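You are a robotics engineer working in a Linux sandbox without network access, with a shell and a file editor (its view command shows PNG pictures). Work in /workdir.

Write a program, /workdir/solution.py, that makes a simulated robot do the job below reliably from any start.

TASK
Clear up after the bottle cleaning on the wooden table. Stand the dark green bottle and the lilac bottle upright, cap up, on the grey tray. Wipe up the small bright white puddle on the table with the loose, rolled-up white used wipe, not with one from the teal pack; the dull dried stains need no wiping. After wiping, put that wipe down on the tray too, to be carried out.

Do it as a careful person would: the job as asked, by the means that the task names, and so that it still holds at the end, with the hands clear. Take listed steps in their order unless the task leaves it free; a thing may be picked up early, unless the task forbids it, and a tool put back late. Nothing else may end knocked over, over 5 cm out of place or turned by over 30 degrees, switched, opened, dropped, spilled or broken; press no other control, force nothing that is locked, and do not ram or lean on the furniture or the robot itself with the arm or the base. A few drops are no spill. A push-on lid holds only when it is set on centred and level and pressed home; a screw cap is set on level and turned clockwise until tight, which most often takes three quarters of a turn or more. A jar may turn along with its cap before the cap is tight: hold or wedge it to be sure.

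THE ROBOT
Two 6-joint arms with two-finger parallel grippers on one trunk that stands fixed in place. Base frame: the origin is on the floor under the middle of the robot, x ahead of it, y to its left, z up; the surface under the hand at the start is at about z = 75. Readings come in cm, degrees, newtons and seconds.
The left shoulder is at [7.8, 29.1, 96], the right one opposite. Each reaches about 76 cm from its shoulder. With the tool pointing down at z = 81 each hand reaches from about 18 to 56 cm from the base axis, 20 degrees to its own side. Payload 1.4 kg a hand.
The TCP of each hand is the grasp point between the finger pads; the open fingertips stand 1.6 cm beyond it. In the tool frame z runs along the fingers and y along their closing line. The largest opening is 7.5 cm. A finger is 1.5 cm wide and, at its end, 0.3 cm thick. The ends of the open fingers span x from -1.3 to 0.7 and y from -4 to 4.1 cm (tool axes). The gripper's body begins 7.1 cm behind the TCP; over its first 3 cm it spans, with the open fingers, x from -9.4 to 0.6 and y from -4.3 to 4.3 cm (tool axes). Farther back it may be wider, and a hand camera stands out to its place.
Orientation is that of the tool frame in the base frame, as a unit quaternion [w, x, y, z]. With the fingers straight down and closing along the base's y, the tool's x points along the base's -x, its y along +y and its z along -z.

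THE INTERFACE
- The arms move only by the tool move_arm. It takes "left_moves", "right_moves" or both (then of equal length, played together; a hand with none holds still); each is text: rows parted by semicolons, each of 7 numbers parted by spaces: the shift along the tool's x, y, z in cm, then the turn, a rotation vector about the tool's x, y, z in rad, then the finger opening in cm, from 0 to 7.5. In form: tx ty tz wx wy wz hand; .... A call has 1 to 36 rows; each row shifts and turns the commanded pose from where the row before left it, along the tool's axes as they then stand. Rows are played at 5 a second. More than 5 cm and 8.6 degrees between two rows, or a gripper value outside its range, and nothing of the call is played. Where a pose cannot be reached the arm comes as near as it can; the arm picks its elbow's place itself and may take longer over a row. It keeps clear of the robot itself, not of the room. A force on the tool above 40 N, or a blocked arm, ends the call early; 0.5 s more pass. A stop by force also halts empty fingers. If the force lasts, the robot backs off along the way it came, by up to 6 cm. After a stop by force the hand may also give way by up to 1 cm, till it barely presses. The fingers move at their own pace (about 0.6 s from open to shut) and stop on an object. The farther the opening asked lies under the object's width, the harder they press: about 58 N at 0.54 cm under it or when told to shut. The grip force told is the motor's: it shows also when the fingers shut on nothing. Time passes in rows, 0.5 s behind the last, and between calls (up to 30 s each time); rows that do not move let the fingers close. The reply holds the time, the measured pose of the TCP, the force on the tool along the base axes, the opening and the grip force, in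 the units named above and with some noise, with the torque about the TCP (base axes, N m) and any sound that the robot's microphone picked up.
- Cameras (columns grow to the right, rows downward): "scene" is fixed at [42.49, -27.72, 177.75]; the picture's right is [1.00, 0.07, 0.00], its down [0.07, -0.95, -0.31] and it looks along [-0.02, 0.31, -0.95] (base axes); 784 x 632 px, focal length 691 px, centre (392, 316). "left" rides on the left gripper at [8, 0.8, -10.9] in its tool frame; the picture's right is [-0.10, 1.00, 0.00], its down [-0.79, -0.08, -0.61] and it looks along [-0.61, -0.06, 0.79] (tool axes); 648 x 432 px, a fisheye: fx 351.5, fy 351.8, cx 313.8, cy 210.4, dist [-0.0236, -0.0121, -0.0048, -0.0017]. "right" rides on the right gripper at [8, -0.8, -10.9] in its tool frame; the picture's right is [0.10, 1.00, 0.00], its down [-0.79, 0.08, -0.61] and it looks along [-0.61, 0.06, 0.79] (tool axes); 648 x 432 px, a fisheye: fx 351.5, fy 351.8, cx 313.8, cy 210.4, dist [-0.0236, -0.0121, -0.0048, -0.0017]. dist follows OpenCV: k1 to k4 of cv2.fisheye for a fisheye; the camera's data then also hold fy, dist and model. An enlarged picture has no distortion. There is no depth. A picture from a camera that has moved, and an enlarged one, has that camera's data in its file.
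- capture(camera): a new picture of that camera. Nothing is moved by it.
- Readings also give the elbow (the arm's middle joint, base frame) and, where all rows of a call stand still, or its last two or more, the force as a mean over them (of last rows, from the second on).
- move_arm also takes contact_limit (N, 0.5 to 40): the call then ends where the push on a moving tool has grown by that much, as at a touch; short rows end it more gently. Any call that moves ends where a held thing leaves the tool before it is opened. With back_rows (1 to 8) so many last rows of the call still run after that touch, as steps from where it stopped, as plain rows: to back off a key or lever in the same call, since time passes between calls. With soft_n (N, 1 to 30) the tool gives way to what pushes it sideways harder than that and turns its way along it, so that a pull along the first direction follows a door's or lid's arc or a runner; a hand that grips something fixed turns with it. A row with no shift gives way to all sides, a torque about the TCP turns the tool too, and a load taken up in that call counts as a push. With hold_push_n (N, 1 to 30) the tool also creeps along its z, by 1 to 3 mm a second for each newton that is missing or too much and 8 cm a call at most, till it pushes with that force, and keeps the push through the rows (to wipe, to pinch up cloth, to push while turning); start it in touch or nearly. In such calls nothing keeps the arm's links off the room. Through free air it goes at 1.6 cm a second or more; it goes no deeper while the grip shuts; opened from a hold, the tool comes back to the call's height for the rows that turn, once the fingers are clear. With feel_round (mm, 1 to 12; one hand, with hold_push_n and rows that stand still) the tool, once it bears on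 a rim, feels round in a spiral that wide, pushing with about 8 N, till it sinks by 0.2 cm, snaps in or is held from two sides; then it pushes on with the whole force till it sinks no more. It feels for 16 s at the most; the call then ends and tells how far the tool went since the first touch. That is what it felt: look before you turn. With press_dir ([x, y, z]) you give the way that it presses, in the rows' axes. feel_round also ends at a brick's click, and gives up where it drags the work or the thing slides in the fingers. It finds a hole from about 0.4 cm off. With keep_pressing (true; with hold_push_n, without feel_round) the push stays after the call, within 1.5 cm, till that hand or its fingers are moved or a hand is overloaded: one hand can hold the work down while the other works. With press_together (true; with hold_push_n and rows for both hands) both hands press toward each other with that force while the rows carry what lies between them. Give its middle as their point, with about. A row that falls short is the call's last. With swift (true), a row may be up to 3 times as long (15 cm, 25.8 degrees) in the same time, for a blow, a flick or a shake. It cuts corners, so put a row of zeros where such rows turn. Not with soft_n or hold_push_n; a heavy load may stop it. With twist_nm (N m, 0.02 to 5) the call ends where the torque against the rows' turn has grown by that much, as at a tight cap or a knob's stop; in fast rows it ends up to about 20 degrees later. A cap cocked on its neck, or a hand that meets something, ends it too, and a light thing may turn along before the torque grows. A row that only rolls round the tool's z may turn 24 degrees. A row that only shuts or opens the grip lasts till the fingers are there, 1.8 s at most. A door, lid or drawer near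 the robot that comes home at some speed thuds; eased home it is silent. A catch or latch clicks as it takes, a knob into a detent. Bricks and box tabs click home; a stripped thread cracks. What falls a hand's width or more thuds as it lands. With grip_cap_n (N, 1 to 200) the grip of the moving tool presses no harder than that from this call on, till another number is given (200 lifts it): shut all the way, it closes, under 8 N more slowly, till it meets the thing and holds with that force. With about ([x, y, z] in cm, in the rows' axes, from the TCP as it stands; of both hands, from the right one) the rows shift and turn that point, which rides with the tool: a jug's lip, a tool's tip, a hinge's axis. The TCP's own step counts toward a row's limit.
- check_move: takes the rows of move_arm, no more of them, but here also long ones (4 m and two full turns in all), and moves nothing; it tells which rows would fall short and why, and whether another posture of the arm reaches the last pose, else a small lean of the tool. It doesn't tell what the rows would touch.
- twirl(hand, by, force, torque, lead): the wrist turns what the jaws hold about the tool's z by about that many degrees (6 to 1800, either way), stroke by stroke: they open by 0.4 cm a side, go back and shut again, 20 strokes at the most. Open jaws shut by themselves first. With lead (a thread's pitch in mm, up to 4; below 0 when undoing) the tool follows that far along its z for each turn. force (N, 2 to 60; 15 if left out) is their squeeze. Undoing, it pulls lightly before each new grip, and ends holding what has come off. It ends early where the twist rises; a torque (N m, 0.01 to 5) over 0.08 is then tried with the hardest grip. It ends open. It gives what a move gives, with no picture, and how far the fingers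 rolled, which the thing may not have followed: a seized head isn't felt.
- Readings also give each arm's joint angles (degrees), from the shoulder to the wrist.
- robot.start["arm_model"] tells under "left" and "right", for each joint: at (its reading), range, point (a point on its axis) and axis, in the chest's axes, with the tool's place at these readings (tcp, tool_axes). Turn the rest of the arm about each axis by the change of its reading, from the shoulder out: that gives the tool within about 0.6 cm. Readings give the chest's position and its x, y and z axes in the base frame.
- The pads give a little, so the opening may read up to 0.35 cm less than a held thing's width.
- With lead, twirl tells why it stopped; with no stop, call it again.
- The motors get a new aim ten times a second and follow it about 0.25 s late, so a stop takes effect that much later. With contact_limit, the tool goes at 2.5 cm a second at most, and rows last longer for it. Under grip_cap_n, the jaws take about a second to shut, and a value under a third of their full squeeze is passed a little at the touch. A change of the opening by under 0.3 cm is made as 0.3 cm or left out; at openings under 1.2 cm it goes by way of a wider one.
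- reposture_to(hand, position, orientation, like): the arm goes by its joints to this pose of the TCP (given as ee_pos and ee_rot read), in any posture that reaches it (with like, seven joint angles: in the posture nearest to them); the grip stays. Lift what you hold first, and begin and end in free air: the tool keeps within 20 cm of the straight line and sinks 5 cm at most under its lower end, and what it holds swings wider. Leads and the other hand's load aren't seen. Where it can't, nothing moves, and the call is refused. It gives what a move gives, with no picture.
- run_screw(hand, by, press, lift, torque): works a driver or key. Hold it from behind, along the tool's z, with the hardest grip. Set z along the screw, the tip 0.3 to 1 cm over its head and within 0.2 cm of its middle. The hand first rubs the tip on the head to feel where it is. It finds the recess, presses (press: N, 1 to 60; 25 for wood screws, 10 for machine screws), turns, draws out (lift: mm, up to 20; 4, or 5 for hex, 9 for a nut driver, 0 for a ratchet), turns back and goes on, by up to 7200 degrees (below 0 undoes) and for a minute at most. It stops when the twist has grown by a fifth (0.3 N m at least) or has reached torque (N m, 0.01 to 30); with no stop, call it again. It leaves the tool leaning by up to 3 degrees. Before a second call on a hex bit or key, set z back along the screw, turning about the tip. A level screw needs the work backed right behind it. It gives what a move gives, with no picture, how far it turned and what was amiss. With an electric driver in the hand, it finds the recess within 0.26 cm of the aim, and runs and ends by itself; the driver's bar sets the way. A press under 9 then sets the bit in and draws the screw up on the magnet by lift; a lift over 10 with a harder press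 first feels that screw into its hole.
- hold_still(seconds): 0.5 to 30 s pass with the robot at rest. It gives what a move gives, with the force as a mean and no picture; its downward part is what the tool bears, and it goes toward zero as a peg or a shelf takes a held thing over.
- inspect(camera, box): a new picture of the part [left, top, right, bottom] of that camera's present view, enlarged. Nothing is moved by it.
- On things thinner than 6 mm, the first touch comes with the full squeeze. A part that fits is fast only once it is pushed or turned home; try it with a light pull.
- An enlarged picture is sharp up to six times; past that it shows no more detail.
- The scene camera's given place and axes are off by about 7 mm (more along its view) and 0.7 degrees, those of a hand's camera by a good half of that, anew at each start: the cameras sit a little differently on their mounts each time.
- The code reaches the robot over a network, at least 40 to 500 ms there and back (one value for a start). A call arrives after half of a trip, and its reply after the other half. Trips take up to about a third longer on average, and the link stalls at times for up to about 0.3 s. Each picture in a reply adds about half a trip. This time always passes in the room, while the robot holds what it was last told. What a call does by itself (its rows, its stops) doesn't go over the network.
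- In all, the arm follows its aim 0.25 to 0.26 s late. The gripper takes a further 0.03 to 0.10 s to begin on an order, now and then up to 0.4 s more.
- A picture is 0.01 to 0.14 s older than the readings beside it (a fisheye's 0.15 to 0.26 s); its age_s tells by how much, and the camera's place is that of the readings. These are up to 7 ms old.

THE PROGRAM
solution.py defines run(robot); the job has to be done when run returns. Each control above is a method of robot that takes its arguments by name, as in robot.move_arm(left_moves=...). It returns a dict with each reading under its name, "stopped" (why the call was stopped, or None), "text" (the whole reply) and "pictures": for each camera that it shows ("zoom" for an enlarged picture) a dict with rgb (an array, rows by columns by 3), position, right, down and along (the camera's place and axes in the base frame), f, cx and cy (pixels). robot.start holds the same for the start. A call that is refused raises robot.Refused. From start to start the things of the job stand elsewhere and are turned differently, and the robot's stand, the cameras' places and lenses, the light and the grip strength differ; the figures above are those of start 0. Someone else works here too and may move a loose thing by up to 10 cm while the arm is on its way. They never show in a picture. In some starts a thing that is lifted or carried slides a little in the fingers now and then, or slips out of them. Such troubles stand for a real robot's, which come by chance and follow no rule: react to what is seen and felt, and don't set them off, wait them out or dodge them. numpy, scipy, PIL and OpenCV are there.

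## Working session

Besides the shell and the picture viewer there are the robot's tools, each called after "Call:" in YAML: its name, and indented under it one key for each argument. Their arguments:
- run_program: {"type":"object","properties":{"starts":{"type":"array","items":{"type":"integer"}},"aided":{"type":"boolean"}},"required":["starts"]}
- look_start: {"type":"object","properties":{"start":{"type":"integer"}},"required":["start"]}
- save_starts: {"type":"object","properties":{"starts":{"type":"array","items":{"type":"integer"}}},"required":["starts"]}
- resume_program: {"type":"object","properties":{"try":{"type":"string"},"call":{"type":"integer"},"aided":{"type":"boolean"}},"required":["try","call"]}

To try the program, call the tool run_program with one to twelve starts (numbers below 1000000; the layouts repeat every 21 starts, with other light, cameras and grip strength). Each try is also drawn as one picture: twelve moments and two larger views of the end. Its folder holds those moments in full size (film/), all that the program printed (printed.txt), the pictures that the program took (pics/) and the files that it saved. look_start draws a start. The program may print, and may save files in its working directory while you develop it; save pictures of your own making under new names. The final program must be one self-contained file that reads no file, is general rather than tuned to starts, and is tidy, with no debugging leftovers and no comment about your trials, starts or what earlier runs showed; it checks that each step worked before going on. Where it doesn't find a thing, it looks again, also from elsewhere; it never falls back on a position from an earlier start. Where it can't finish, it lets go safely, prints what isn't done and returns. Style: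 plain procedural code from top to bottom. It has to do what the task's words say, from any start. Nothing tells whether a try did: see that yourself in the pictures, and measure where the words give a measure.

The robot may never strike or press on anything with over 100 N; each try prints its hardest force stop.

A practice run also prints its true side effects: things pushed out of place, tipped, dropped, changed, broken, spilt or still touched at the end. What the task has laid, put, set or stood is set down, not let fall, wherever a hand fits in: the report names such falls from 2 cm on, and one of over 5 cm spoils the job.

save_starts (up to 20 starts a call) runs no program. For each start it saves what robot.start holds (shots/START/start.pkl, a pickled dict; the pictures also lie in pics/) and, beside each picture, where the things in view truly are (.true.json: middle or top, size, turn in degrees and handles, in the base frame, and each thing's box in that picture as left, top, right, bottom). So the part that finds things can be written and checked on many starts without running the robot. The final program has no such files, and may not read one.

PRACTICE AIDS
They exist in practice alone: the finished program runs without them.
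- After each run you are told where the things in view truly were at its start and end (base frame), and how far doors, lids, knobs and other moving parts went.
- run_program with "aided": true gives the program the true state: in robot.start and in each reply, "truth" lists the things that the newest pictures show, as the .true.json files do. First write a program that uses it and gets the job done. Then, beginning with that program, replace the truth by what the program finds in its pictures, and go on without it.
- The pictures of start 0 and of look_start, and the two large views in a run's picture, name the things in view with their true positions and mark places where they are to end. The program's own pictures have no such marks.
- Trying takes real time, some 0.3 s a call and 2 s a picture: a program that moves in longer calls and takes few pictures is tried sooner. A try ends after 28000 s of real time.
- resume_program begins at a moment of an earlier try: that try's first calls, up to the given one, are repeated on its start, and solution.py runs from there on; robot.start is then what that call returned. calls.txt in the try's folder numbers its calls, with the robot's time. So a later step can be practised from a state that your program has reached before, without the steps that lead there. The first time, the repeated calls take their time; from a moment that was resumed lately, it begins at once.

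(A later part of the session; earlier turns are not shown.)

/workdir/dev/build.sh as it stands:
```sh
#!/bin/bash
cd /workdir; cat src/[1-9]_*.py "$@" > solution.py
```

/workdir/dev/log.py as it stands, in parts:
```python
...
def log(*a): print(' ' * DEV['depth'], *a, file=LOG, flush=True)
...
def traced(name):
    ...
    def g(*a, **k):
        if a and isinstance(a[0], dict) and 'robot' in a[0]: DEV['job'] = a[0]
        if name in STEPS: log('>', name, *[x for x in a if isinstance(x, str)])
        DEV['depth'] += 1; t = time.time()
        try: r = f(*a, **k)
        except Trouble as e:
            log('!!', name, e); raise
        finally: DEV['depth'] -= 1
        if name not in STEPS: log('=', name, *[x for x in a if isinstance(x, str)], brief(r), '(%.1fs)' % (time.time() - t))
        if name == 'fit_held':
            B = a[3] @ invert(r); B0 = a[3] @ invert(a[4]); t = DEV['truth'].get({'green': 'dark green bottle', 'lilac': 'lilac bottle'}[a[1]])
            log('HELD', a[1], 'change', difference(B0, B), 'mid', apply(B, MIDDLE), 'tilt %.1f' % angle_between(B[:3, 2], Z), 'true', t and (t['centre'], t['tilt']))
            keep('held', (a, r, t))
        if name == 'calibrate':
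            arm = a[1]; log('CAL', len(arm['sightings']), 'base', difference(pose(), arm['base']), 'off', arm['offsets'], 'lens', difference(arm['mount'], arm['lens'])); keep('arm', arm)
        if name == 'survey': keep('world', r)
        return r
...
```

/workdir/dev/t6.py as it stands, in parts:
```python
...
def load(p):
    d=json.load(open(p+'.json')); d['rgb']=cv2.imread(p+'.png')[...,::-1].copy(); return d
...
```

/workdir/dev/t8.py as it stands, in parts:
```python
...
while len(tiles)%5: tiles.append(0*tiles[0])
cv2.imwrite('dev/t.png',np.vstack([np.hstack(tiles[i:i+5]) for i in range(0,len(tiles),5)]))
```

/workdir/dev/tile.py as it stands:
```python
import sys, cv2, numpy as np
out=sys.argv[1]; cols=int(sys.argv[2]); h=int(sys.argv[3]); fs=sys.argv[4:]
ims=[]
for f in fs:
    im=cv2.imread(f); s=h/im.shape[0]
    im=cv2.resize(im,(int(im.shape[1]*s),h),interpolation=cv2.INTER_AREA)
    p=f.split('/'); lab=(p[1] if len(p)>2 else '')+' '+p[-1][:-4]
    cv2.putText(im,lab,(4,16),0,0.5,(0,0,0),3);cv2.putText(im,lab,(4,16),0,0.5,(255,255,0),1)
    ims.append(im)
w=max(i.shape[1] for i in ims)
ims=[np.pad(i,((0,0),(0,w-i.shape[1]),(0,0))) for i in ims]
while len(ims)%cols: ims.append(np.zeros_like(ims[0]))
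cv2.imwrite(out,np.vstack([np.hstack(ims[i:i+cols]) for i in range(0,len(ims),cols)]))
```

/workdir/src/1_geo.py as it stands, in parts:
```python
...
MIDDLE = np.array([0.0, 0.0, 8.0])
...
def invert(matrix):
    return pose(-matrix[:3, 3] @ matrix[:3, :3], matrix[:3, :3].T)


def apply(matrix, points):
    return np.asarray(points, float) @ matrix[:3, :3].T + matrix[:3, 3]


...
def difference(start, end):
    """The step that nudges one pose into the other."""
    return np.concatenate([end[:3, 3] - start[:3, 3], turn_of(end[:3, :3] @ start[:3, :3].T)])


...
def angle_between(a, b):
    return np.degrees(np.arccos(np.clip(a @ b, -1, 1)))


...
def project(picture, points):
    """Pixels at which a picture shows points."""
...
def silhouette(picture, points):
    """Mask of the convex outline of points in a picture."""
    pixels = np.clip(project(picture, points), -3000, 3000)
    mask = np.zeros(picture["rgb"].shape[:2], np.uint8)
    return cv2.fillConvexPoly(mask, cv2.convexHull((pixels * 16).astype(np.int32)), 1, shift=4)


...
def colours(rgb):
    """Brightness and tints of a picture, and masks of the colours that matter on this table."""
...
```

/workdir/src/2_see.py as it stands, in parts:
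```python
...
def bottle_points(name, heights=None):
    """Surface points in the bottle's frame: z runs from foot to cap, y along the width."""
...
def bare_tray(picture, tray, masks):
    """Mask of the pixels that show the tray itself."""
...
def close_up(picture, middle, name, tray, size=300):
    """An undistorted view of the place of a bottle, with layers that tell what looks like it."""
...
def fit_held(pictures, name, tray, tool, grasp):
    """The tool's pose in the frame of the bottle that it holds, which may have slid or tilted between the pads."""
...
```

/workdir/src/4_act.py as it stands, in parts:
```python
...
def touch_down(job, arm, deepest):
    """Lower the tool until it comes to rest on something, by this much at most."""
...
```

View /workdir/runs/008_start0/film.png

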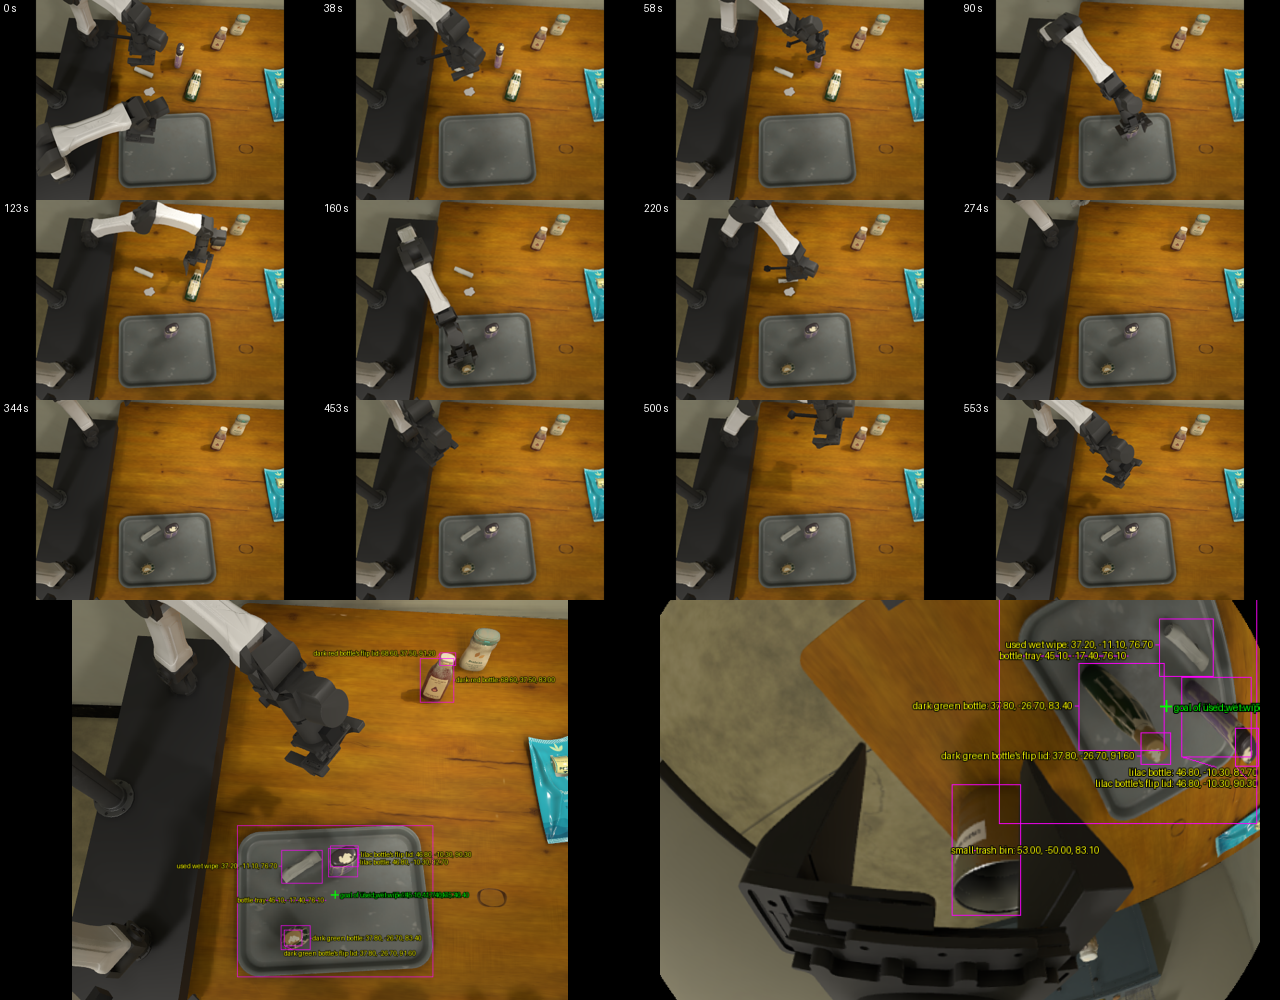

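```bash
cd /workdir/runs/008_start0
sed -n '/CAL/,$p' log.txt | sed 's/^ *//' | cut -c1-150 | head -215
```

```text
CAL 7 base [ 0.36 -1.02 -0.84 -0.05 -0.54  0.13] off [ 0.27  0.27 -0.71  0.95  0.91 -0.39] lens [ 0.27  0.2   0.25  0.06 -0.02  0.56]
> survey
#26 capture {'camera': 'scene'}
= find_tray P[ 44.51 -17.95   0.  ] z[0. 0. 1.] y[-0.12  0.99  0.  ] (0.2s)
= find_bottle lilac P[48.07 25.94 75.  ] z[0. 0. 1.] y[-0.13 -0.99  0.  ] (0.3s)
= find_bottle green P[54.61  5.85 76.99] z[0.24 0.97 0.  ] y[-0.97  0.24  0.  ] (0.6s)
= find_wipe [30.9  19.39 76.2 ] 10.1x2.6 yaw 159 (0.2s)
= find_puddle [34.61  9.41 75.  ] 4.7x3.8 yaw -159 (0.2s)
= plan_bottle_grasp green None (0.0s)
= plan_bottle_grasp lilac P[ 0.  0. 10.] z[-0.71  0.   -0.71] y[-0. -1.  0.] (0.1s)
> pick_bottle lilac
> travel
#27 t46 n9 [40.25 26.43 92.82] F [ 2.4 -0.3  3.4] w 7.5 
#28 t47 n1 [40.38 26.69 92.77] F [-1.6  0.2  1.7] w 7.5 
#30 capture {'camera': 'left'}
> creep
#31 t50 n2 [41.12 26.8  91.1 ] F [-2.2  0.9  0.4] w 7.5 
#32 t51 n1 [41.65 26.87 91.49] F [-3.5  0.7 -0.3] w 7.5 
#33 t52 n2 [42.89 26.69 90.26] F [-2.3  1.   0. ] w 7.5 
#34 t54 n2 [44.38 26.55 88.96] F [-4.5  0.3 -0.4] w 7.5 
> creep
#35 t55 n2 [45.46 26.37 87.66] F [-3.   0.3  0.1] w 7.5 
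#36 t56 n2 [46.75 26.22 86.23] F [-5.2  1.5  0.3] w 7.5 
#37 t58 n2 [48.13 25.96 85.16] F [-4.3  0.3  0. ] w 7.5 
#38 t59 n1 [48.29 26.04 85.06] F [-0.5 -0.6  1.6] w 7.5 
#39 t60 n1 [48.34 26.11 85.08] F [ 0.6 -0.6  0.4] w 7.5 
#40 t60 n1 [48.34 26.06 85.08] F [0.7 0.4 0.5] w 7.5 
#41 t61 n1 [48.28 26.11 85.02] F [ 1.7 -0.5  0.6] w 7.5 
#42 t62 n1 [48.03 26.2  84.79] F [ 1.8  0.1 -1. ] w 7.5 
#43 t63 n1 [47.99 26.18 84.77] F [ 2.2 -0.6 -1. ] w 7.5 
#44 t66 n3 [47.99 26.13 84.77] F [0.1 0.8 0.4] w 5.83 
#45 t67 n5 [46.67 26.12 88.58] F [-4.6  1.1 -4.1] w 5.81 
> stand_bottle lilac
> travel
#46 t72 n18 [ 46.08 -10.85  90.64] F [-7.7  7.1 -1.6] w 5.76 
#47 t73 n1 [ 46.36 -11.3   90.38] F [-4.8  4.7  0. ] w 5.76 
#48 t74 n1 [ 46.47 -11.62  90.36] F [-8.5  7.3  0.1] w 5.76 
#49 t74 n1 [ 46.43 -11.65  90.33] F [-2.   1.6  2.9] w 5.76 
#50 t75 n1 [ 46.56 -11.85  90.4 ] F [ 3.5 -3.   5. ] w 5.76 
#51 t76 n1 [ 46.6  -11.96  90.32] F [ 0.3 -1.2  4.2] w 5.76 
#52 t77 n1 [ 46.57 -11.94  90.3 ] F [-1.2  1.2  3.4] w 5.76 
#54 capture {'camera': 'left'}
#55 capture {'camera': 'scene'}
= fit_held lilac P[ 0.05 -0.09  9.84] z[-0.75 -0.   -0.66] y[ 0. -1.  0.] (0.1s)
HELD lilac change [-0.48  0.64 -0.07  3.71  2.14  0.03] mid [ 46.49 -11.96  88.46] tilt 2.3 true ([47.2, -10.7, 82.8], 4)
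= find_tray P[ 44.51 -17.97   0.  ] z[0. 0. 1.] y[-0.12  0.99  0.  ] (0.2s)
#56 t80 n2 [ 47.22 -12.71  90.18] F [ 5.8 -4.6  7.4] w 5.76 
#57 t81 n2 [ 47.38 -13.13  89.96] F [ 3.2 -2.8  9.8] w 5.76 
#58 t83 n2 [ 47.53 -13.33  90.3 ] F [-1.1  0.7  1.2] w 5.76 stopped in row 2 (left hand): the arm was blocked; the commanded pose is now the measured 
#59 t84 n2 [ 47.4  -13.04  90.22] F [-4.5  3.1  4.1] w 5.76 
#60 t85 n2 [ 47.47 -12.92  90.03] F [-4.7  3.3  6.3] w 5.76 
#61 t86 n2 [ 47.43 -13.04  89.93] F [-3.3  1.1  7.9] w 5.76 
> touch_down
#62 t87 n5 [ 47.53 -13.36  90.27] F [-1.2  1.2  0.1] w 5.76 stopped in row 3 (left hand): the force on the tool changed by as much as was asked; the c
> release
#63 t88 n3 [ 47.62 -13.28  90.26] F [-0.3 -0.9  0.5] w 6.36 
#64 t90 n3 [ 47.6  -13.26  90.23] F [-0.9 -0.1 -0.1] w 7.46 
> creep
#65 t92 n3 [ 46.66 -11.8   90.66] F [ 6.4 -6.7 -0.6] w 7.46 
#66 t92 n1 [ 46.61 -11.71  91.31] F [ 2.7 -3.  -0.5] w 7.46 
#67 t94 n3 [ 45.92 -10.09  92.87] F [ 4.1 -2.9 -0.4] w 7.46 
#68 t96 n3 [44.8  -8.73 94.12] F [ 4.6 -4.   0.7] w 7.46 
#69 t97 n3 [43.99 -7.1  95.38] F [ 4.1 -4.2 -0.2] w 7.46 
#70 t99 n3 [42.83 -5.33 96.06] F [ 0.6 -0.7 -1.1] w 7.46 
#71 t100 n1 [42.86 -5.37 96.41] F [ 2.2 -1.  -0.5] w 7.46 
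> survey
> travel
#72 t104 n18 [ 21.42  40.46 103.77] F [ 2.1 -0.2 -1.7] w 7.46 
#73 capture {'camera': 'scene'}
= find_tray P[ 44.51 -17.96   0.  ] z[0. 0. 1.] y[-0.12  0.99  0.  ] (0.1s)
= find_bottle lilac None (0.0s)
> travel
#74 t108 n17 [27.97 -5.89 99.3 ] F [-1.   0.8 -0.3] w 7.46 
#76 capture {'camera': 'left'}
= find_bottle lilac P[ 46.21 -11.12  75.4 ] z[0. 0. 1.] y[-0.95 -0.32  0.  ] (0.5s)
= find_bottle green P[54.7   5.82 76.99] z[0.24 0.97 0.  ] y[-0.97  0.24  0.  ] (0.5s)
= find_wipe [30.9  19.39 76.2 ] 10.1x2.6 yaw 159 (0.2s)
= find_puddle [34.61  9.41 75.  ] 4.7x3.8 yaw -158 (0.2s)
= plan_bottle_grasp green P[0.  0.  7.5] z[ 0.89 -0.09 -0.45] y[0.1  0.99 0.  ] (0.8s)
> pick_bottle green
> travel
#77 t117 n20 [53.96 16.16 87.67] F [-8.3 -0.7 -0.4] w 7.46 
#78 t118 n1 [53.81 16.25 87.59] F [-7.3 -1.1  0.5] w 7.46 
#79 t118 n1 [53.71 16.34 87.53] F [-8.7 -1.1 -1. ] w 7.46 
#81 capture {'camera': 'left'}
> creep
#82 t122 n3 [54.67 16.4  85.73] F [-8.3 -0.9 -0.1] w 7.46 
#83 t123 n2 [55.88 16.27 84.15] F [-9.5 -0.4 -0.5] w 7.46 
#84 t124 n2 [56.71 15.9  82.57] F [-7.2  0.   0.9] w 7.46 
> creep
#85 t126 n3 [56.52 14.25 79.93] F [8.4 0.8 0. ] w 7.46 
#86 t127 n1 [56.45 14.39 79.9 ] F [ 7.4  1.  -1.7] w 7.46 
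#87 t128 n1 [56.46 14.48 80.07] F [ 9.4  0.2 -1.5] w 7.46 
#88 t129 n1 [56.46 14.48 80.34] F [ 6.2  0.7 -2. ] w 7.46 
#89 t130 n3 [57.09 13.32 79.94] F [-5.9  0.5  1. ] w 7.46 
#90 t131 n1 [56.8  13.33 78.64] F [-3.2  0.2  0.4] w 7.46 
> touch_down
#91 t132 n5 [56.42 13.38 78.01] F [-10.3   0.   -0.3] w 7.46 stopped in row 2 (left hand): the force on the tool changed by as much as was asked; the 
#92 t133 n6 [56.61 13.27 78.31] F [ 5.7 -0.4 -1.1] w 7.46 stopped in row 2 (left hand): the force on the tool changed by as much as was asked; the com
#93 t135 n3 [56.7  13.24 78.77] F [-1.4 -0.2  0.9] w 5.85 
#94 t137 n5 [55.7  13.33 81.86] F [ 0.7 -0.5 -2.5] w 5.85 
> stand_bottle green
> travel
#95 t146 n36 [ 35.22 -24.81  95.55] F [-0.9  1.2  1.6] w 5.85 
#96 t147 n3 [ 35.53 -25.29  87.59] F [-2.3  3.4  1.1] w 5.85 
#97 t148 n1 [ 35.9  -25.44  87.51] F [-2.3  2.5  0. ] w 5.85 
#98 t149 n1 [ 36.34 -25.69  87.77] F [-4.2  3.9  0.9] w 5.85 
#99 t150 n1 [ 36.27 -25.73  87.77] F [-2.6  3.8  0.5] w 5.85 
#100 t150 n1 [ 36.23 -25.67  87.49] F [-4.9  7.1  0.1] w 5.85 
#102 capture {'camera': 'left'}
#103 capture {'camera': 'scene'}
= fit_held green P[-1.39  0.03  7.68] z[ 0.89 -0.1  -0.44] y[ 0.11  0.99 -0.  ] (0.1s)
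HELD green change [-0.04  0.04 -0.13  0.86  0.39  0.  ] mid [ 37.01 -26.84  87.78] tilt 0.9 true ([37.5, -26.4, 87.4], 1)
= find_tray P[ 44.52 -17.95   0.  ] z[0. 0. 1.] y[-0.12  0.99  0.  ] (0.2s)
#104 t153 n2 [ 36.52 -25.91  85.31] F [-4.8  8.1  1.6] w 5.85 
> touch_down
#105 t156 n5 [ 36.58 -26.16  84.22] F [-1.8  4.4  0.8] w 5.85 stopped in row 5 (left hand): the force on the tool changed by as much as was asked; the
#106 t157 n6 [ 36.64 -26.1   83.86] F [-1.5  1.1  1.3] w 5.85 stopped in row 2 (left hand): the force on the tool changed by as much as was asked; the
#107 t158 n6 [ 36.59 -26.08  83.65] F [-2.1  2.8 -0.3] w 5.85 stopped in row 2 (left hand): the force on the tool changed by as much as was asked; the
#108 t159 n6 [ 36.51 -26.16  83.53] F [-0.1 -0.3 -0.5] w 5.85 stopped in row 2 (left hand): the force on the tool changed by as much as was asked; the
> release
#109 t160 n3 [ 36.41 -26.19  83.5 ] F [-1.   1.6 -0.6] w 6.45 
#110 t162 n3 [ 36.42 -26.24  83.57] F [-0.7 -0.9  0.1] w 7.5 
> creep
#111 t163 n3 [ 35.59 -24.41  83.87] F [ 3.1 -6.  -2.1] w 7.5 
#112 t164 n1 [ 35.61 -24.38  84.38] F [ 1.  -3.3 -1.5] w 7.5 
#113 t166 n3 [ 34.78 -22.67  85.47] F [ 2.9 -4.4 -1.8] w 7.5 
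#114 t167 n3 [ 34.1  -20.89  86.63] F [ 3.2 -7.7 -2.3] w 7.5 
#115 t169 n3 [ 33.3  -19.22  87.67] F [ 1.5 -5.1 -3.2] w 7.5 
#116 t170 n3 [ 32.37 -17.05  88.36] F [ 3.3 -5.6 -2.6] w 7.5 
> survey
> travel
#117 t176 n24 [ 21.1   40.77 103.11] F [ 0.4 -1.5 -4. ] w 7.5 
#118 capture {'camera': 'scene'}
= find_tray P[ 44.52 -17.98   0.  ] z[0. 0. 1.] y[-0.12  0.99  0.  ] (0.2s)
= find_bottle lilac None (0.0s)
> travel
#119 t181 n17 [28.05 -6.06 99.99] F [-4.   5.5 -3.8] w 7.5 
#121 capture {'camera': 'left'}
= find_bottle lilac P[ 46.29 -11.1   75.4 ] z[0. 0. 1.] y[-0.94 -0.34  0.  ] (0.5s)
= find_bottle green None (0.6s)
> travel
#122 t185 n4 [ 18.7  -15.23 103.  ] F [-2.   8.5 -4.9] w 7.5 
#124 capture {'camera': 'left'}
= find_bottle green P[ 36.9  -27.24  75.4 ] z[0. 0. 1.] y[-0.99 -0.1   0.  ] (1.0s)
= find_wipe [30.9  19.39 76.2 ] 10.1x2.6 yaw 159 (0.2s)
= find_puddle [34.61  9.41 75.  ] 4.7x3.8 yaw -159 (0.2s)
= find_wipe [30.9  19.39 76.2 ] 10.1x2.6 yaw 159 (0.2s)
= find_puddle [34.61  9.41 75.  ] 4.7x3.8 yaw -159 (0.2s)
> pick_wipe
> travel
#125 t192 n13 [31.33 19.31 88.32] F [ 6.1 -1.8  0.2] w 7.5 
#126 t193 n1 [30.84 19.37 88.27] F [ 3.9 -2.5  0.1] w 7.5 
#128 capture {'camera': 'left'}
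= find_wipe [31.25 19.43 76.2 ] 10.2x2.6 yaw 160 (0.3s)
#129 t196 n3 [30.78 19.39 88.24] F [ 2.2 -1.2 -0.6] w 4.99 
> creep
#130 t197 n3 [31.34 19.46 86.72] F [ 0.3 -0.8  2.2] w 4.99 
#131 t198 n1 [31.04 19.42 86.26] F [-3.   0.9 -0.3] w 4.99 
#132 t200 n3 [31.34 19.27 84.23] F [-0.1 -0.7  2.5] w 4.99 
#133 t201 n3 [31.11 19.47 82.06] F [-0.2 -0.5  2.3] w 4.99 
#134 t203 n3 [31.28 19.5  79.69] F [ 0.4 -0.8  2. ] w 4.99 
#135 t204 n2 [31.33 19.48 77.75] F [0.2 0.7 1.7] w 4.99 
> touch_down
#136 t206 n5 [31.23 19.44 76.42] F [-1.   0.   1.9] w 4.99 
#137 t207 n5 [31.24 19.42 76.33] F [ 2.7 -1.   0.2] w 4.99 stopped in row 2 (left hand): the force on the tool changed by as much as was asked; the co
#138 t208 n1 [30.93 19.45 76.53] F [-0.2  0.9 -1.1] w 4.99 
#139 t209 n1 [31.04 19.55 76.93] F [ 3.5 -1.6 -1.3] w 4.99 
#140 t210 n1 [31.1  19.53 77.02] F [-0.1 -0.2 -0.6] w 4.99 
#141 t210 n1 [31.16 19.45 77.  ] F [ 1.7 -1.5 -2. ] w 4.99 
#142 t214 n3 [31.3  19.33 77.17] F [ 0.1 -0.1  0.8] w 0.44 
#143 t216 n5 [30.6  19.64 81.42] F [ 0.1  0.4 -3.8] w 0.44 
> rub
> travel
#144 t217 n5 [33.27 15.29 82.21] F [-1.5  2.2  0.6] w 0.42 
#145 t218 n1 [33.21 15.15 81.92] F [-4.5  1.8  0.5] w 0.42 
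#146 t220 n5 [33.94 14.59 77.64] F [-0.7  0.3  2.2] w 0.42 
#147 t228 n36 [34.79  8.43 76.62] F [ 1.9 -5.   7.1] w 0.42 
#148 t229 n3 [34.72 12.36 76.55] F [ 3.  -4.   7.5] w 0.42 
#149 t230 n4 [32.65 16.89 77.04] F [ 2.6 -1.6 -2.6] w 0.42 
#150 t232 n3 [33.43 15.24 77.29] F [ 2.5  0.4 -1.9] w 0.42 
#151 t240 n36 [35.23  7.19 76.7 ] F [ 2.8 -5.9  6.5] w 0.42 
#152 t241 n4 [35.39 11.77 76.6 ] F [ 0.3 -4.5  8.3] w 0.42 
#153 t243 n5 [32.29 16.98 77.21] F [ 0.1 -0.9 -1.9] w 0.42 
#154 t244 n3 [33.26 15.51 77.19] F [ 0.4 -0.9 -1.6] w 0.42 
#155 t252 n36 [35.64  6.92 76.64] F [ 3.  -5.1  6.5] w 0.42 
#156 t253 n4 [35.84 11.52 76.57] F [ 3.2 -5.7  8.1] w 0.42 
#157 t255 n5 [32.23 17.15 77.15] F [-0.3 -0.5 -1.6] w 0.42 
#158 t256 n3 [33.24 15.53 77.28] F [-2.3  0.7 -0.8] w 0.42 
#159 t264 n36 [35.75  7.01 76.66] F [ 1.2 -5.2  6.9] w 0.42 
#160 t266 n4 [35.86 11.62 76.6 ] F [ 2.6 -4.8  8.1] w 0.42 
#161 t268 n5 [32.14 17.11 77.19] F [-2.   0.2 -0.5] w 0.42 
#162 t269 n3 [33.54 15.31 77.51] F [-2.7  1.1  0.6] w 0.42 
#163 t271 n5 [32.75 15.75 84.11] F [-1.2  0.3 -2.5] w 0.42 
> travel
#164 t274 n15 [ 21.02  40.6  103.25] F [ 0.2 -1.4 -2.2] w 0.42 
#165 capture {'camera': 'scene'}
= find_smears [] (0.0s)
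> lay_wipe
> travel
#166 t281 n29 [ 36.93 -10.91  83.18] F [-5.1  9.8 -0.2] w 0.42 
#167 t282 n1 [ 36.93 -11.49  82.63] F [-1.2  2.4  0.5] w 0.42 
#168 t283 n1 [ 36.66 -11.72  82.43] F [-1.   1.1  1.3] w 0.42 
#169 capture {'camera': 'scene'}
= find_tray P[ 44.51 -17.95   0.  ] z[0. 0. 1.] y[-0.12  0.99  0.  ] (0.2s)
#170 t285 n4 [ 36.96 -12.31  78.77] F [-1.3  2.2  1.5] w 0.42 
> touch_down
#171 t286 n5 [ 36.91 -12.25  78.67] F [-1.2  2.3 -0.2] w 0.42 stopped in row 1 (left hand): the force on the tool changed by as much as was asked; the
> release
#172 t287 n3 [ 36.75 -12.15  78.72] F [-3.   3.4 -0.1] w 1.01 
#173 t290 n3 [ 36.75 -12.15  78.72] F [ 0.  -0.4 -0.5] w 5.02 
#174 t292 n9 [ 35.85 -10.79  84.93] F [ 4.1 -5.5 -1.1] w 5.02 
#175 t294 n3 [ 35.96 -10.81  84.95] F [ 1.1 -0.4  0.2] w 7.5 
> survey
> travel
```

```bash
cd /workdir && cat > dev/held.py <<'EOF'
import sys,pickle,glob; sys.path.insert(0,'.')
import types; src=''.join(open(f).read() for f in sorted(glob.glob('src/[1-9]_*.py'))); exec(src)
np.set_printoptions(suppress=True,precision=2,linewidth=200)
tiles=[]
for f in sys.argv[1:]:
    a,r,t=pickle.load(open(f,'rb')); pics,name,tray,tool,grasp=a[:5]
    r=fit_held(*a); B=tool@invert(r); print(f,name,difference(tool@invert(grasp),B),apply(B,[0,0,7.3 if name=='lilac' else 8]),'tilt %.1f'%angle_between(B[:3,2],Z),t and (t['centre'],t['tilt']))
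    for p in pics:
        v=close_up(p,apply(B,MIDDLE),name,tray); im=np.clip(v['rgb']*1.6,0,255).astype(np.uint8)
        for Bk,c in ((tool@invert(grasp),(255,255,0)),(B,(0,255,255))):
            cv2.drawContours(im,cv2.findContours(silhouette(v,apply(Bk,bottle_points(name))),0,1)[0],-1,c,1)
        tiles+= [im[...,::-1],np.repeat((128+120*v['like']).astype(np.uint8)[...,None],3,-1)]
n=8 if len(tiles)>12 else 4
while len(tiles)%n: tiles.append(0*tiles[0])
im=np.vstack([np.hstack(tiles[i:i+n]) for i in range(0,len(tiles),n)])
cv2.imwrite('dev/t.png',im if n==4 else cv2.resize(im,None,fx=.75,fy=.75,interpolation=cv2.INTER_AREA))
EOF
python3 dev/held.py runs/008_start0/*held.pkl; cd runs/008_start0; ls film; sed -n '40,60p' calls.txt | cut -c1-200; python3 ../../dev/tile.py ../../dev/u.png 3 330 pics/0{29,30,53,54}_left.png pics/10{1,2}_left.png 2>&1 | tail -1; ls pics | grep png | tr '\n' ' '
```

```text
runs/008_start0/03_held.pkl lilac [-0.48  0.64 -0.07  3.71  2.14  0.03] [ 46.48 -11.93  87.76] tilt 2.3 ([47.2, -10.7, 82.8], 4)
runs/008_start0/05_held.pkl green [-0.04  0.04 -0.13  0.86  0.39  0.  ] [ 37.01 -26.84  87.78] tilt 0.9 ([37.5, -26.4, 87.4], 1)
00_0s.png
01_38s.png
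02_58s.png
03_90s.png
04_123s.png
05_160s.png
06_220s.png
07_274s.png
08_344s.png
09_453s.png
10_500s.png
11_553s.png
40 60.4 s move_arm
41 61.3 s move_arm
42 62.2 s move_arm
43 63.1 s move_arm
44 65.5 s move_arm
45 67.4 s move_arm
46 71.8 s move_arm
47 72.7 s move_arm
48 73.6 s move_arm
49 74.4 s move_arm
50 75.4 s move_arm
51 76.2 s move_arm
52 77.1 s move_arm
53 78.3 s hold_still
54 78.5 s capture
55 78.7 s capture
56 80.1 s move_arm
57 81.1 s move_arm
58 82.7 s move_arm
59 83.8 s move_arm
60 84.8 s move_arm
AttributeError: 'NoneType' object has no attribute 'shape'
000_left.png 000_right.png 000_scene.png 003_scene.png 006_left.png 010_left.png 014_left.png 018_left.png 021_left.png 025_left.png 029_left.png 031_scene.png 036_left.png 065_left.png 066_scene.png 088_scene.png 092_left.png 098_left.png 122_left.png 123_scene.png 140_scene.png 143_left.png 147_left.png 151_left.png 194_scene.png 198_scene.png 207_scene.png 210_left.png 213_left.png 217_left.png 220_left.png 223_left.png 226_left.png 230_left.png 233_left.png 237_scene.png 240_left.png 243_left.png 246_left.png 250_left.png 253_left.png 256_left.png 259_left.png 262_left.png 267_scene.png 270_left.png 273_left.png 276_left.png 279_left.png 283_left.png 286_left.png 289_left.png 292_left.png 296_scene.png 299_left.png 302_left.png 305_left.png 308_left.png 312_left.png 315_left.png 318_left.png 321_left.png 325_scene.png 328_left.png 331_left.png 334_left.png 337_left.png 340_left.png 344_left.png 347_left.png 350_left.png 354_scene.png 357_left.png 360_left.png 363_left.png 366_left.png 369_left.png 373_left.png 376_left.png 379_left.png 
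```

View /workdir/dev/t.png

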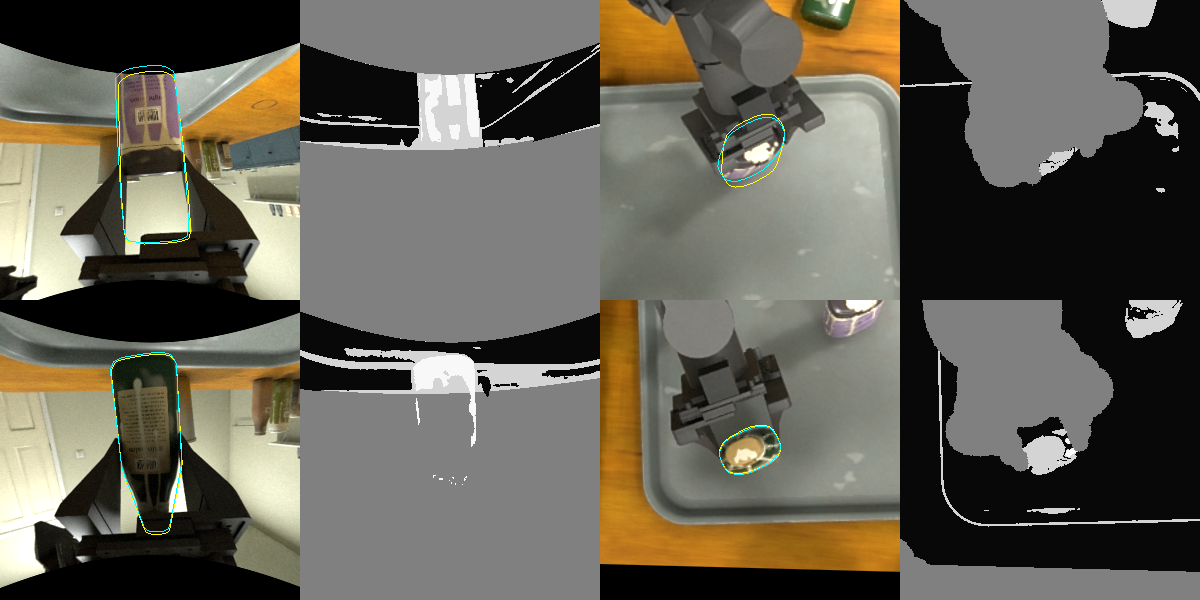

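```bash
cd /workdir && cat > dev/x3.py <<'EOF'
def run(robot):
    def show(tag,r):
        t=[t for t in robot.capture(camera='left')['truth'] if t['name']=='lilac bottle']
        print(tag,r['clock'],r['left_ee_pos'][2],r['left_gripper_width'],r['left_finger_force'],r['left_ft_force'][2],t and (round(r['left_ee_pos'][2]-t[0]['centre'][2],1),t[0]['tilt']),r['stopped'] or '')
    F=25
    r=robot.move_arm(left_moves='0 0 0 0 0 0 0;'*2+'0 0 0 0 0 0 0',grip_cap_n=F); show('shut',r)
    r=robot.move_arm(left_moves=';'.join(['-0.7 0 -0.7 0 0 0 0']*8)); show('lift',r)
    for i in range(3): show('still',robot.hold_still(seconds=2))
    for i in range(2):
        show('side',robot.move_arm(left_moves=';'.join(['0 %d 0 0 0 0 0'%(2 if i else -2)]*6)))
EOF
cp dev/x3.py solution.py
```

```text
(no output)
```

Call:
resume_program:
  try: "008_start0"
  call: 43
  aided: true

```text
start 0: the program ran to its end; ended at 82 s after 14 calls; force stops 0; side effects: lilac bottle is still touched; lilac bottle/flip is still touched; picture: runs/009_start0/film.png
truly, at the start (base frame, cm): dark green bottle middle [57.3, 14.1, 77.0], turned 166.0 degrees; tray top [45.1, -17.4, 75.4], turned -174.0 degrees; lilac bottle middle [48.8, 26.8, 82.3], turned 83.0 degrees; used wet wipe middle [32.0, 20.2, 75.9], its own corners [[27.1, 21.9, 76.6], [28.8, 20.8, 76.5], [29.5, 22.0, 75.1], [27.2, 23.1, 75.4]], 11% lying open; lilac bottle's flip lid middle [48.8, 26.8, 89.9], turned to -0.0 degrees (shut 0.0, open 150.0); bottle tray middle [45.1, -17.4, 76.1], turned -174.0 degrees; dark green bottle's flip lid middle [59.4, 22.1, 77.0], turned to -0.0 degrees (shut 0.0, open 150.0)
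truly, at the end (base frame, cm): dark green bottle middle [57.3, 14.1, 77.0], turned 166.0 degrees; tray top [45.1, -17.4, 75.4], turned -174.0 degrees; lilac bottle middle [47.8, 27.0, 84.6], turned 87.0 degrees; used wet wipe middle [32.0, 20.2, 75.9], its own corners [[27.1, 21.9, 76.6], [28.8, 20.8, 76.5], [29.5, 22.0, 75.1], [27.2, 23.1, 75.4]], 11% lying open; lilac bottle's flip lid middle [47.9, 26.9, 92.2], turned to -0.0 degrees (shut 0.0, open 150.0); dark green bottle's flip lid middle [59.4, 22.1, 77.0], turned to -0.0 degrees (shut 0.0, open 150.0); dark red bottle's flip lid middle [68.6, 37.5, 91.2], turned to -0.0 degrees (shut 0.0, open 150.0); dark red bottle middle [68.6, 37.5, 83.0], turned -14.0 degrees; white bottle's flip lid middle [79.8, 47.8, 87.7], turned to -0.0 degrees (shut 0.0, open 150.0); small trash bin middle [53.0, -50.0, 83.1], turned -60.0 degrees; white bottle middle [79.8, 47.8, 81.2], turned -6.0 degrees; bottle tray middle [45.1, -17.4, 76.1], turned -174.0 degrees
truly, parts that move: lilac bottle's flip lid turns from 0 (shut) to 150 (open) degrees: -0 at the start, -0 to -0 on the way, -0 at the end; dark green bottle's flip lid turns from 0 (shut) to 150 (open) degrees: -0 at the start, -0 to -0 on the way, -0 at the end; dark red bottle's flip lid turns from 0 (shut) to 150 (open) degrees: -0 at the start, -0 to -0 on the way, -0 at the end; white bottle's flip lid turns from 0 (shut) to 150 (open) degrees: -0 at the start, -0 to -0 on the way, -0 at the end
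shut 65.5 84.93 5.83 22.1 -0.1 (2.6, 0) 
lift 68.6 91.91 5.79 23.1 -4.2 (6.6, 1) 
still 71.5 91.94 5.79 23.2 -3.3 (6.6, 1) 
still 74.3 91.97 5.79 23.3 -3.1 (6.6, 1) 
still 77.2 91.99 5.79 22.8 -3.2 (6.6, 1) 
side 79.3 92.99 5.76 21.5 -2.5 (7.1, 0) 
side 81.6 92.55 5.72 22.7 0.0 (8.0, 1)
```

```bash
cd /workdir && sed -i 's/F=25/F=200/' dev/x3.py && cp dev/x3.py solution.py
```

```text
(no output)
```

Call:
resume_program:
  try: "008_start0"
  call: 43
  aided: true

```text
start 0: the program ran to its end; ended at 80 s after 14 calls; force stops 0; side effects: lilac bottle is still touched; picture: runs/010_start0/film.png
truly, at the start (base frame, cm): dark green bottle middle [57.3, 14.1, 77.0], turned 166.0 degrees; tray top [45.1, -17.4, 75.4], turned -174.0 degrees; lilac bottle middle [48.8, 26.8, 82.3], turned 83.0 degrees; used wet wipe middle [32.0, 20.2, 75.9], its own corners [[27.1, 21.9, 76.6], [28.8, 20.8, 76.5], [29.5, 22.0, 75.1], [27.2, 23.1, 75.4]], 11% lying open; lilac bottle's flip lid middle [48.8, 26.8, 89.9], turned to -0.0 degrees (shut 0.0, open 150.0); bottle tray middle [45.1, -17.4, 76.1], turned -174.0 degrees; dark green bottle's flip lid middle [59.4, 22.1, 77.0], turned to -0.0 degrees (shut 0.0, open 150.0)
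truly, at the end (base frame, cm): dark green bottle middle [57.3, 14.1, 77.0], turned 166.0 degrees; tray top [45.1, -17.4, 75.4], turned -174.0 degrees; lilac bottle middle [48.4, 26.9, 89.8], turned 83.0 degrees; used wet wipe middle [32.0, 20.2, 75.9], its own corners [[27.1, 21.9, 76.6], [28.8, 20.8, 76.5], [29.5, 22.0, 75.1], [27.2, 23.1, 75.4]], 11% lying open; lilac bottle's flip lid middle [48.7, 27.0, 97.4], turned to -0.0 degrees (shut 0.0, open 150.0); dark green bottle's flip lid middle [59.4, 22.1, 77.0], turned to -0.0 degrees (shut 0.0, open 150.0); dark red bottle's flip lid middle [68.6, 37.5, 91.2], turned to -0.0 degrees (shut 0.0, open 150.0); dark red bottle middle [68.6, 37.5, 83.0], turned -14.0 degrees; white bottle's flip lid middle [79.8, 47.8, 87.7], turned to -0.0 degrees (shut 0.0, open 150.0); small trash bin middle [53.0, -50.0, 83.1], turned -60.0 degrees; white bottle middle [79.8, 47.8, 81.2], turned -6.0 degrees; bottle tray middle [45.1, -17.4, 76.1], turned -174.0 degrees
truly, parts that move: lilac bottle's flip lid turns from 0 (shut) to 150 (open) degrees: -0 at the start, -0 to -0 on the way, -0 at the end; dark green bottle's flip lid turns from 0 (shut) to 150 (open) degrees: -0 at the start, -0 to -0 on the way, -0 at the end; dark red bottle's flip lid turns from 0 (shut) to 150 (open) degrees: -0 at the start, -0 to -0 on the way, -0 at the end; white bottle's flip lid turns from 0 (shut) to 150 (open) degrees: -0 at the start, -0 to -0 on the way, -0 at the end
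shut 64.7 84.93 5.79 57.7 -0.1 (2.6, 0) 
lift 67.3 91.87 5.79 57.9 -5.5 (2.8, 2) 
still 70.2 91.89 5.79 58.2 -2.7 (2.7, 2) 
still 73.1 91.92 5.79 57.7 -2.9 (2.7, 2) 
still 76.0 91.94 5.79 58.3 -2.9 (2.7, 2) 
side 78.0 92.96 5.79 57.6 -2.6 (2.7, 0) 
side 80.2 92.5 5.79 58.0 -0.8 (2.7, 2)
```

```bash
cd /workdir
cat > dev/x3.py <<'EOF'
import numpy as np
from scipy.spatial.transform import Rotation
def run(robot):
    r=robot.start; w=0 if r['left_finger_force']>5 else 7.5
    def show(tag,r):
        t=[t for t in robot.capture(camera='left')['truth'] if t['name']=='dark green bottle']
        print(tag,r['clock'],r['left_ee_pos'],r['left_gripper_width'],r['left_ft_force'],t and (t[0]['centre'],t[0]['tilt']),r['stopped'] or '')
    show('start',r)
    q=r['left_ee_rot']; R=Rotation.from_quat([*q[1:],q[0]]).as_matrix()
    for i in range(5):
        r=robot.move_arm(left_moves=';'.join(['0 0 0 0 0 0 %g'%w]*4),hold_push_n=2,press_dir=(-R[2]).round(3).tolist(),grip_cap_n=200); show('push',r)
    show('still',robot.hold_still(seconds=1))
    r=robot.move_arm(left_moves=';'.join(['0 0 0 0 0 0 %g'%(7.5-w)]*4)); show('grip',r)
EOF
cp dev/x3.py solution.py
```

```text
(no output)
```

Call:
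resume_program:
  try: "008_start0"
  call: 104
  aided: true

```text
start 0: the program ran to its end; ended at 169 s after 15 calls; force stops 0; side effects: none; picture: runs/011_start0/film.png
truly, at the start (base frame, cm): dark green bottle middle [57.3, 14.1, 77.0], turned 166.0 degrees; tray top [45.1, -17.4, 75.4], turned -174.0 degrees; lilac bottle middle [48.8, 26.8, 82.3], turned 83.0 degrees; used wet wipe middle [32.0, 20.2, 75.9], its own corners [[27.1, 21.9, 76.6], [28.8, 20.8, 76.5], [29.5, 22.0, 75.1], [27.2, 23.1, 75.4]], 11% lying open; lilac bottle's flip lid middle [48.8, 26.8, 89.9], turned to -0.0 degrees (shut 0.0, open 150.0); bottle tray middle [45.1, -17.4, 76.1], turned -174.0 degrees; dark green bottle's flip lid middle [59.4, 22.1, 77.0], turned to -0.0 degrees (shut 0.0, open 150.0)
truly, at the end (base frame, cm): dark green bottle middle [56.5, 14.1, 77.0], turned 156.0 degrees; tray top [45.0, -17.5, 75.4], turned -174.0 degrees; lilac bottle middle [45.0, -9.5, 82.7], turned 27.0 degrees; used wet wipe middle [32.0, 20.2, 75.9], its own corners [[27.1, 21.9, 76.6], [28.8, 20.8, 76.5], [29.5, 22.0, 75.1], [27.2, 23.1, 75.4]], 11% lying open; bottle tray middle [45.0, -17.5, 76.1], turned -174.0 degrees; lilac bottle's flip lid middle [45.0, -9.5, 90.3], turned to -0.0 degrees (shut 0.0, open 150.0); small trash bin middle [53.0, -50.0, 83.1], turned -60.0 degrees
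truly, parts that move: lilac bottle's flip lid turns from 0 (shut) to 150 (open) degrees: -0 at the start, -0 to -0 on the way, -0 at the end; dark green bottle's flip lid turns from 0 (shut) to 150 (open) degrees: -0 at the start, -0 to -0 on the way, -0 at the end; dark red bottle's flip lid turns from 0 (shut) to 150 (open) degrees: -0 at the start, -0 to -0 on the way, -0 at the end; white bottle's flip lid turns from 0 (shut) to 150 (open) degrees: -0 at the start, -0 to -0 on the way, -0 at the end
start 155.4 [28.65, -24.4, 82.74] 0.0 [-2.2, 1.8, 3.6] ([56.5, 14.1, 77.0], 90) 
push 157.1 [28.7, -24.56, 81.87] 0.0 [-1.5, 1.0, 1.1] ([56.5, 14.1, 77.0], 90) 
push 158.8 [28.73, -24.65, 80.86] 0.0 [-0.3, 0.8, 2.3] ([56.5, 14.1, 77.0], 90) 
push 160.5 [28.74, -24.64, 79.79] 0.0 [-1.3, 1.7, 1.9] ([56.5, 14.1, 77.0], 90) 
push 162.2 [28.69, -24.59, 78.58] 0.0 [-1.2, 0.6, 2.9] ([56.5, 14.1, 77.0], 90) 
push 163.9 [28.77, -24.72, 78.26] 0.0 [-2.3, 3.2, 4.1] ([56.5, 14.1, 77.0], 90) 
still 165.8 [28.77, -24.72, 78.25] 0.0 [-2.1, 4.2, 4.9] ([56.5, 14.1, 77.0], 90) 
grip 168.5 [28.98, -24.73, 78.46] 7.48 [-0.1, 0.2, 0.4] ([56.5, 14.1, 77.0], 90)
```

Call:
resume_program:
  try: "008_start0"
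  call: 89
  aided: true

```text
start 0: the program ran to its end; ended at 143 s after 15 calls; force stops 0; side effects: green bottle is still touched; picture: runs/012_start0/film.png
truly, at the start (base frame, cm): dark green bottle middle [57.3, 14.1, 77.0], turned 166.0 degrees; tray top [45.1, -17.4, 75.4], turned -174.0 degrees; lilac bottle middle [48.8, 26.8, 82.3], turned 83.0 degrees; used wet wipe middle [32.0, 20.2, 75.9], its own corners [[27.1, 21.9, 76.6], [28.8, 20.8, 76.5], [29.5, 22.0, 75.1], [27.2, 23.1, 75.4]], 11% lying open; lilac bottle's flip lid middle [48.8, 26.8, 89.9], turned to -0.0 degrees (shut 0.0, open 150.0); bottle tray middle [45.1, -17.4, 76.1], turned -174.0 degrees; dark green bottle's flip lid middle [59.4, 22.1, 77.0], turned to -0.0 degrees (shut 0.0, open 150.0)
truly, at the end (base frame, cm): dark green bottle middle [54.8, 14.6, 77.0], turned 161.0 degrees; tray top [45.1, -17.4, 75.4], turned -174.0 degrees; lilac bottle middle [46.0, -10.4, 82.7], turned 33.0 degrees; used wet wipe middle [32.0, 20.2, 75.9], its own corners [[27.1, 21.9, 76.6], [28.8, 20.8, 76.5], [29.5, 22.0, 75.1], [27.2, 23.1, 75.4]], 11% lying open; dark red bottle middle [68.6, 37.5, 83.0], turned -14.0 degrees; lilac bottle's flip lid middle [46.0, -10.4, 90.3], turned to -0.0 degrees (shut 0.0, open 150.0); dark red bottle's flip lid middle [68.6, 37.5, 91.2], turned to -0.0 degrees (shut 0.0, open 150.0); bottle tray middle [45.1, -17.4, 76.1], turned -174.0 degrees; small trash bin middle [53.0, -50.0, 83.1], turned -60.0 degrees; white bottle middle [79.8, 47.8, 81.2], turned -6.0 degrees; white bottle's flip lid middle [79.8, 47.8, 87.7], turned to -0.0 degrees (shut 0.0, open 150.0)
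truly, parts that move: lilac bottle's flip lid turns from 0 (shut) to 150 (open) degrees: -0 at the start, -0 to -0 on the way, -0 at the end; dark green bottle's flip lid turns from 0 (shut) to 150 (open) degrees: -0 at the start, -0 to -0 on the way, -0 at the end; dark red bottle's flip lid turns from 0 (shut) to 150 (open) degrees: -0 at the start, -0 to -0 on the way, -0 at the end; white bottle's flip lid turns from 0 (shut) to 150 (open) degrees: -0 at the start, -0 to -0 on the way, -0 at the end
start 130.2 [55.0, 13.77, 77.09] 7.5 [-2.2, 0.3, 1.4] ([55.4, 14.5, 77.0], 90) 
push 131.9 [55.04, 13.8, 76.99] 7.5 [-5.2, 0.4, 3.2] ([55.4, 14.5, 77.0], 90) 
push 133.6 [55.05, 13.79, 76.97] 7.5 [-0.6, 0.4, 4.8] ([55.4, 14.5, 77.0], 90) 
push 135.3 [55.05, 13.79, 76.96] 7.5 [-1.1, 1.6, 6.0] ([55.4, 14.5, 77.0], 90) 
push 137.0 [55.05, 13.79, 76.96] 7.5 [-1.2, 0.6, 5.7] ([55.4, 14.5, 77.0], 90) 
push 138.7 [55.05, 13.79, 76.95] 7.5 [-0.9, 0.5, 5.5] ([55.4, 14.5, 77.0], 90) 
still 140.6 [55.05, 13.79, 76.96] 7.5 [0.2, 1.0, 5.3] ([55.4, 14.5, 77.0], 90) 
grip 142.5 [54.61, 13.91, 76.88] 5.9 [-6.5, 2.2, 6.7] ([54.8, 14.6, 77.0], 90)
```

```bash
cd /workdir
dev/build.sh && cat > dev/t13.py <<'EOF'
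import sys,pickle,glob; sys.path.insert(0,'.')
src=''.join(open(f).read() for f in sorted(glob.glob('src/[1-9]_*.py'))); exec(src)
np.set_printoptions(suppress=True,precision=2,linewidth=200)
tiles=[]
for f in sys.argv[1:]:
    W=pickle.load(open(f,'rb')); p=W['scene']; m=colours(p['rgb']); b=bare_tray(p,W['tray'],m)
    u,v=project(p,W['tray'][:3,3]+75*Z).astype(int); sl=np.s_[max(v-170,0):v+170,max(u-190,0):u+190]
    def pad(a): 
        o=np.zeros((340,380,3),np.uint8); a=a if a.ndim==3 else np.repeat(a[...,None],3,-1); o[:a.shape[0],:a.shape[1]]=a; return o
    print(np.median(m['bright'][b]))
    tiles.append(np.hstack([pad(p['rgb'][sl][...,::-1]),pad(np.clip(128+300*np.log(m['bright'][sl]/np.median(m['bright'][b])),0,255).astype(np.uint8)),pad((b*120+(m['grey']&~b)*255).astype(np.uint8)[sl])]))
cv2.imwrite('dev/t.png',np.vstack(tiles))
EOF
python3 dev/t13.py $(ls runs/008_start0/*world.pkl | tail -1)
```

```text
83.91806
```

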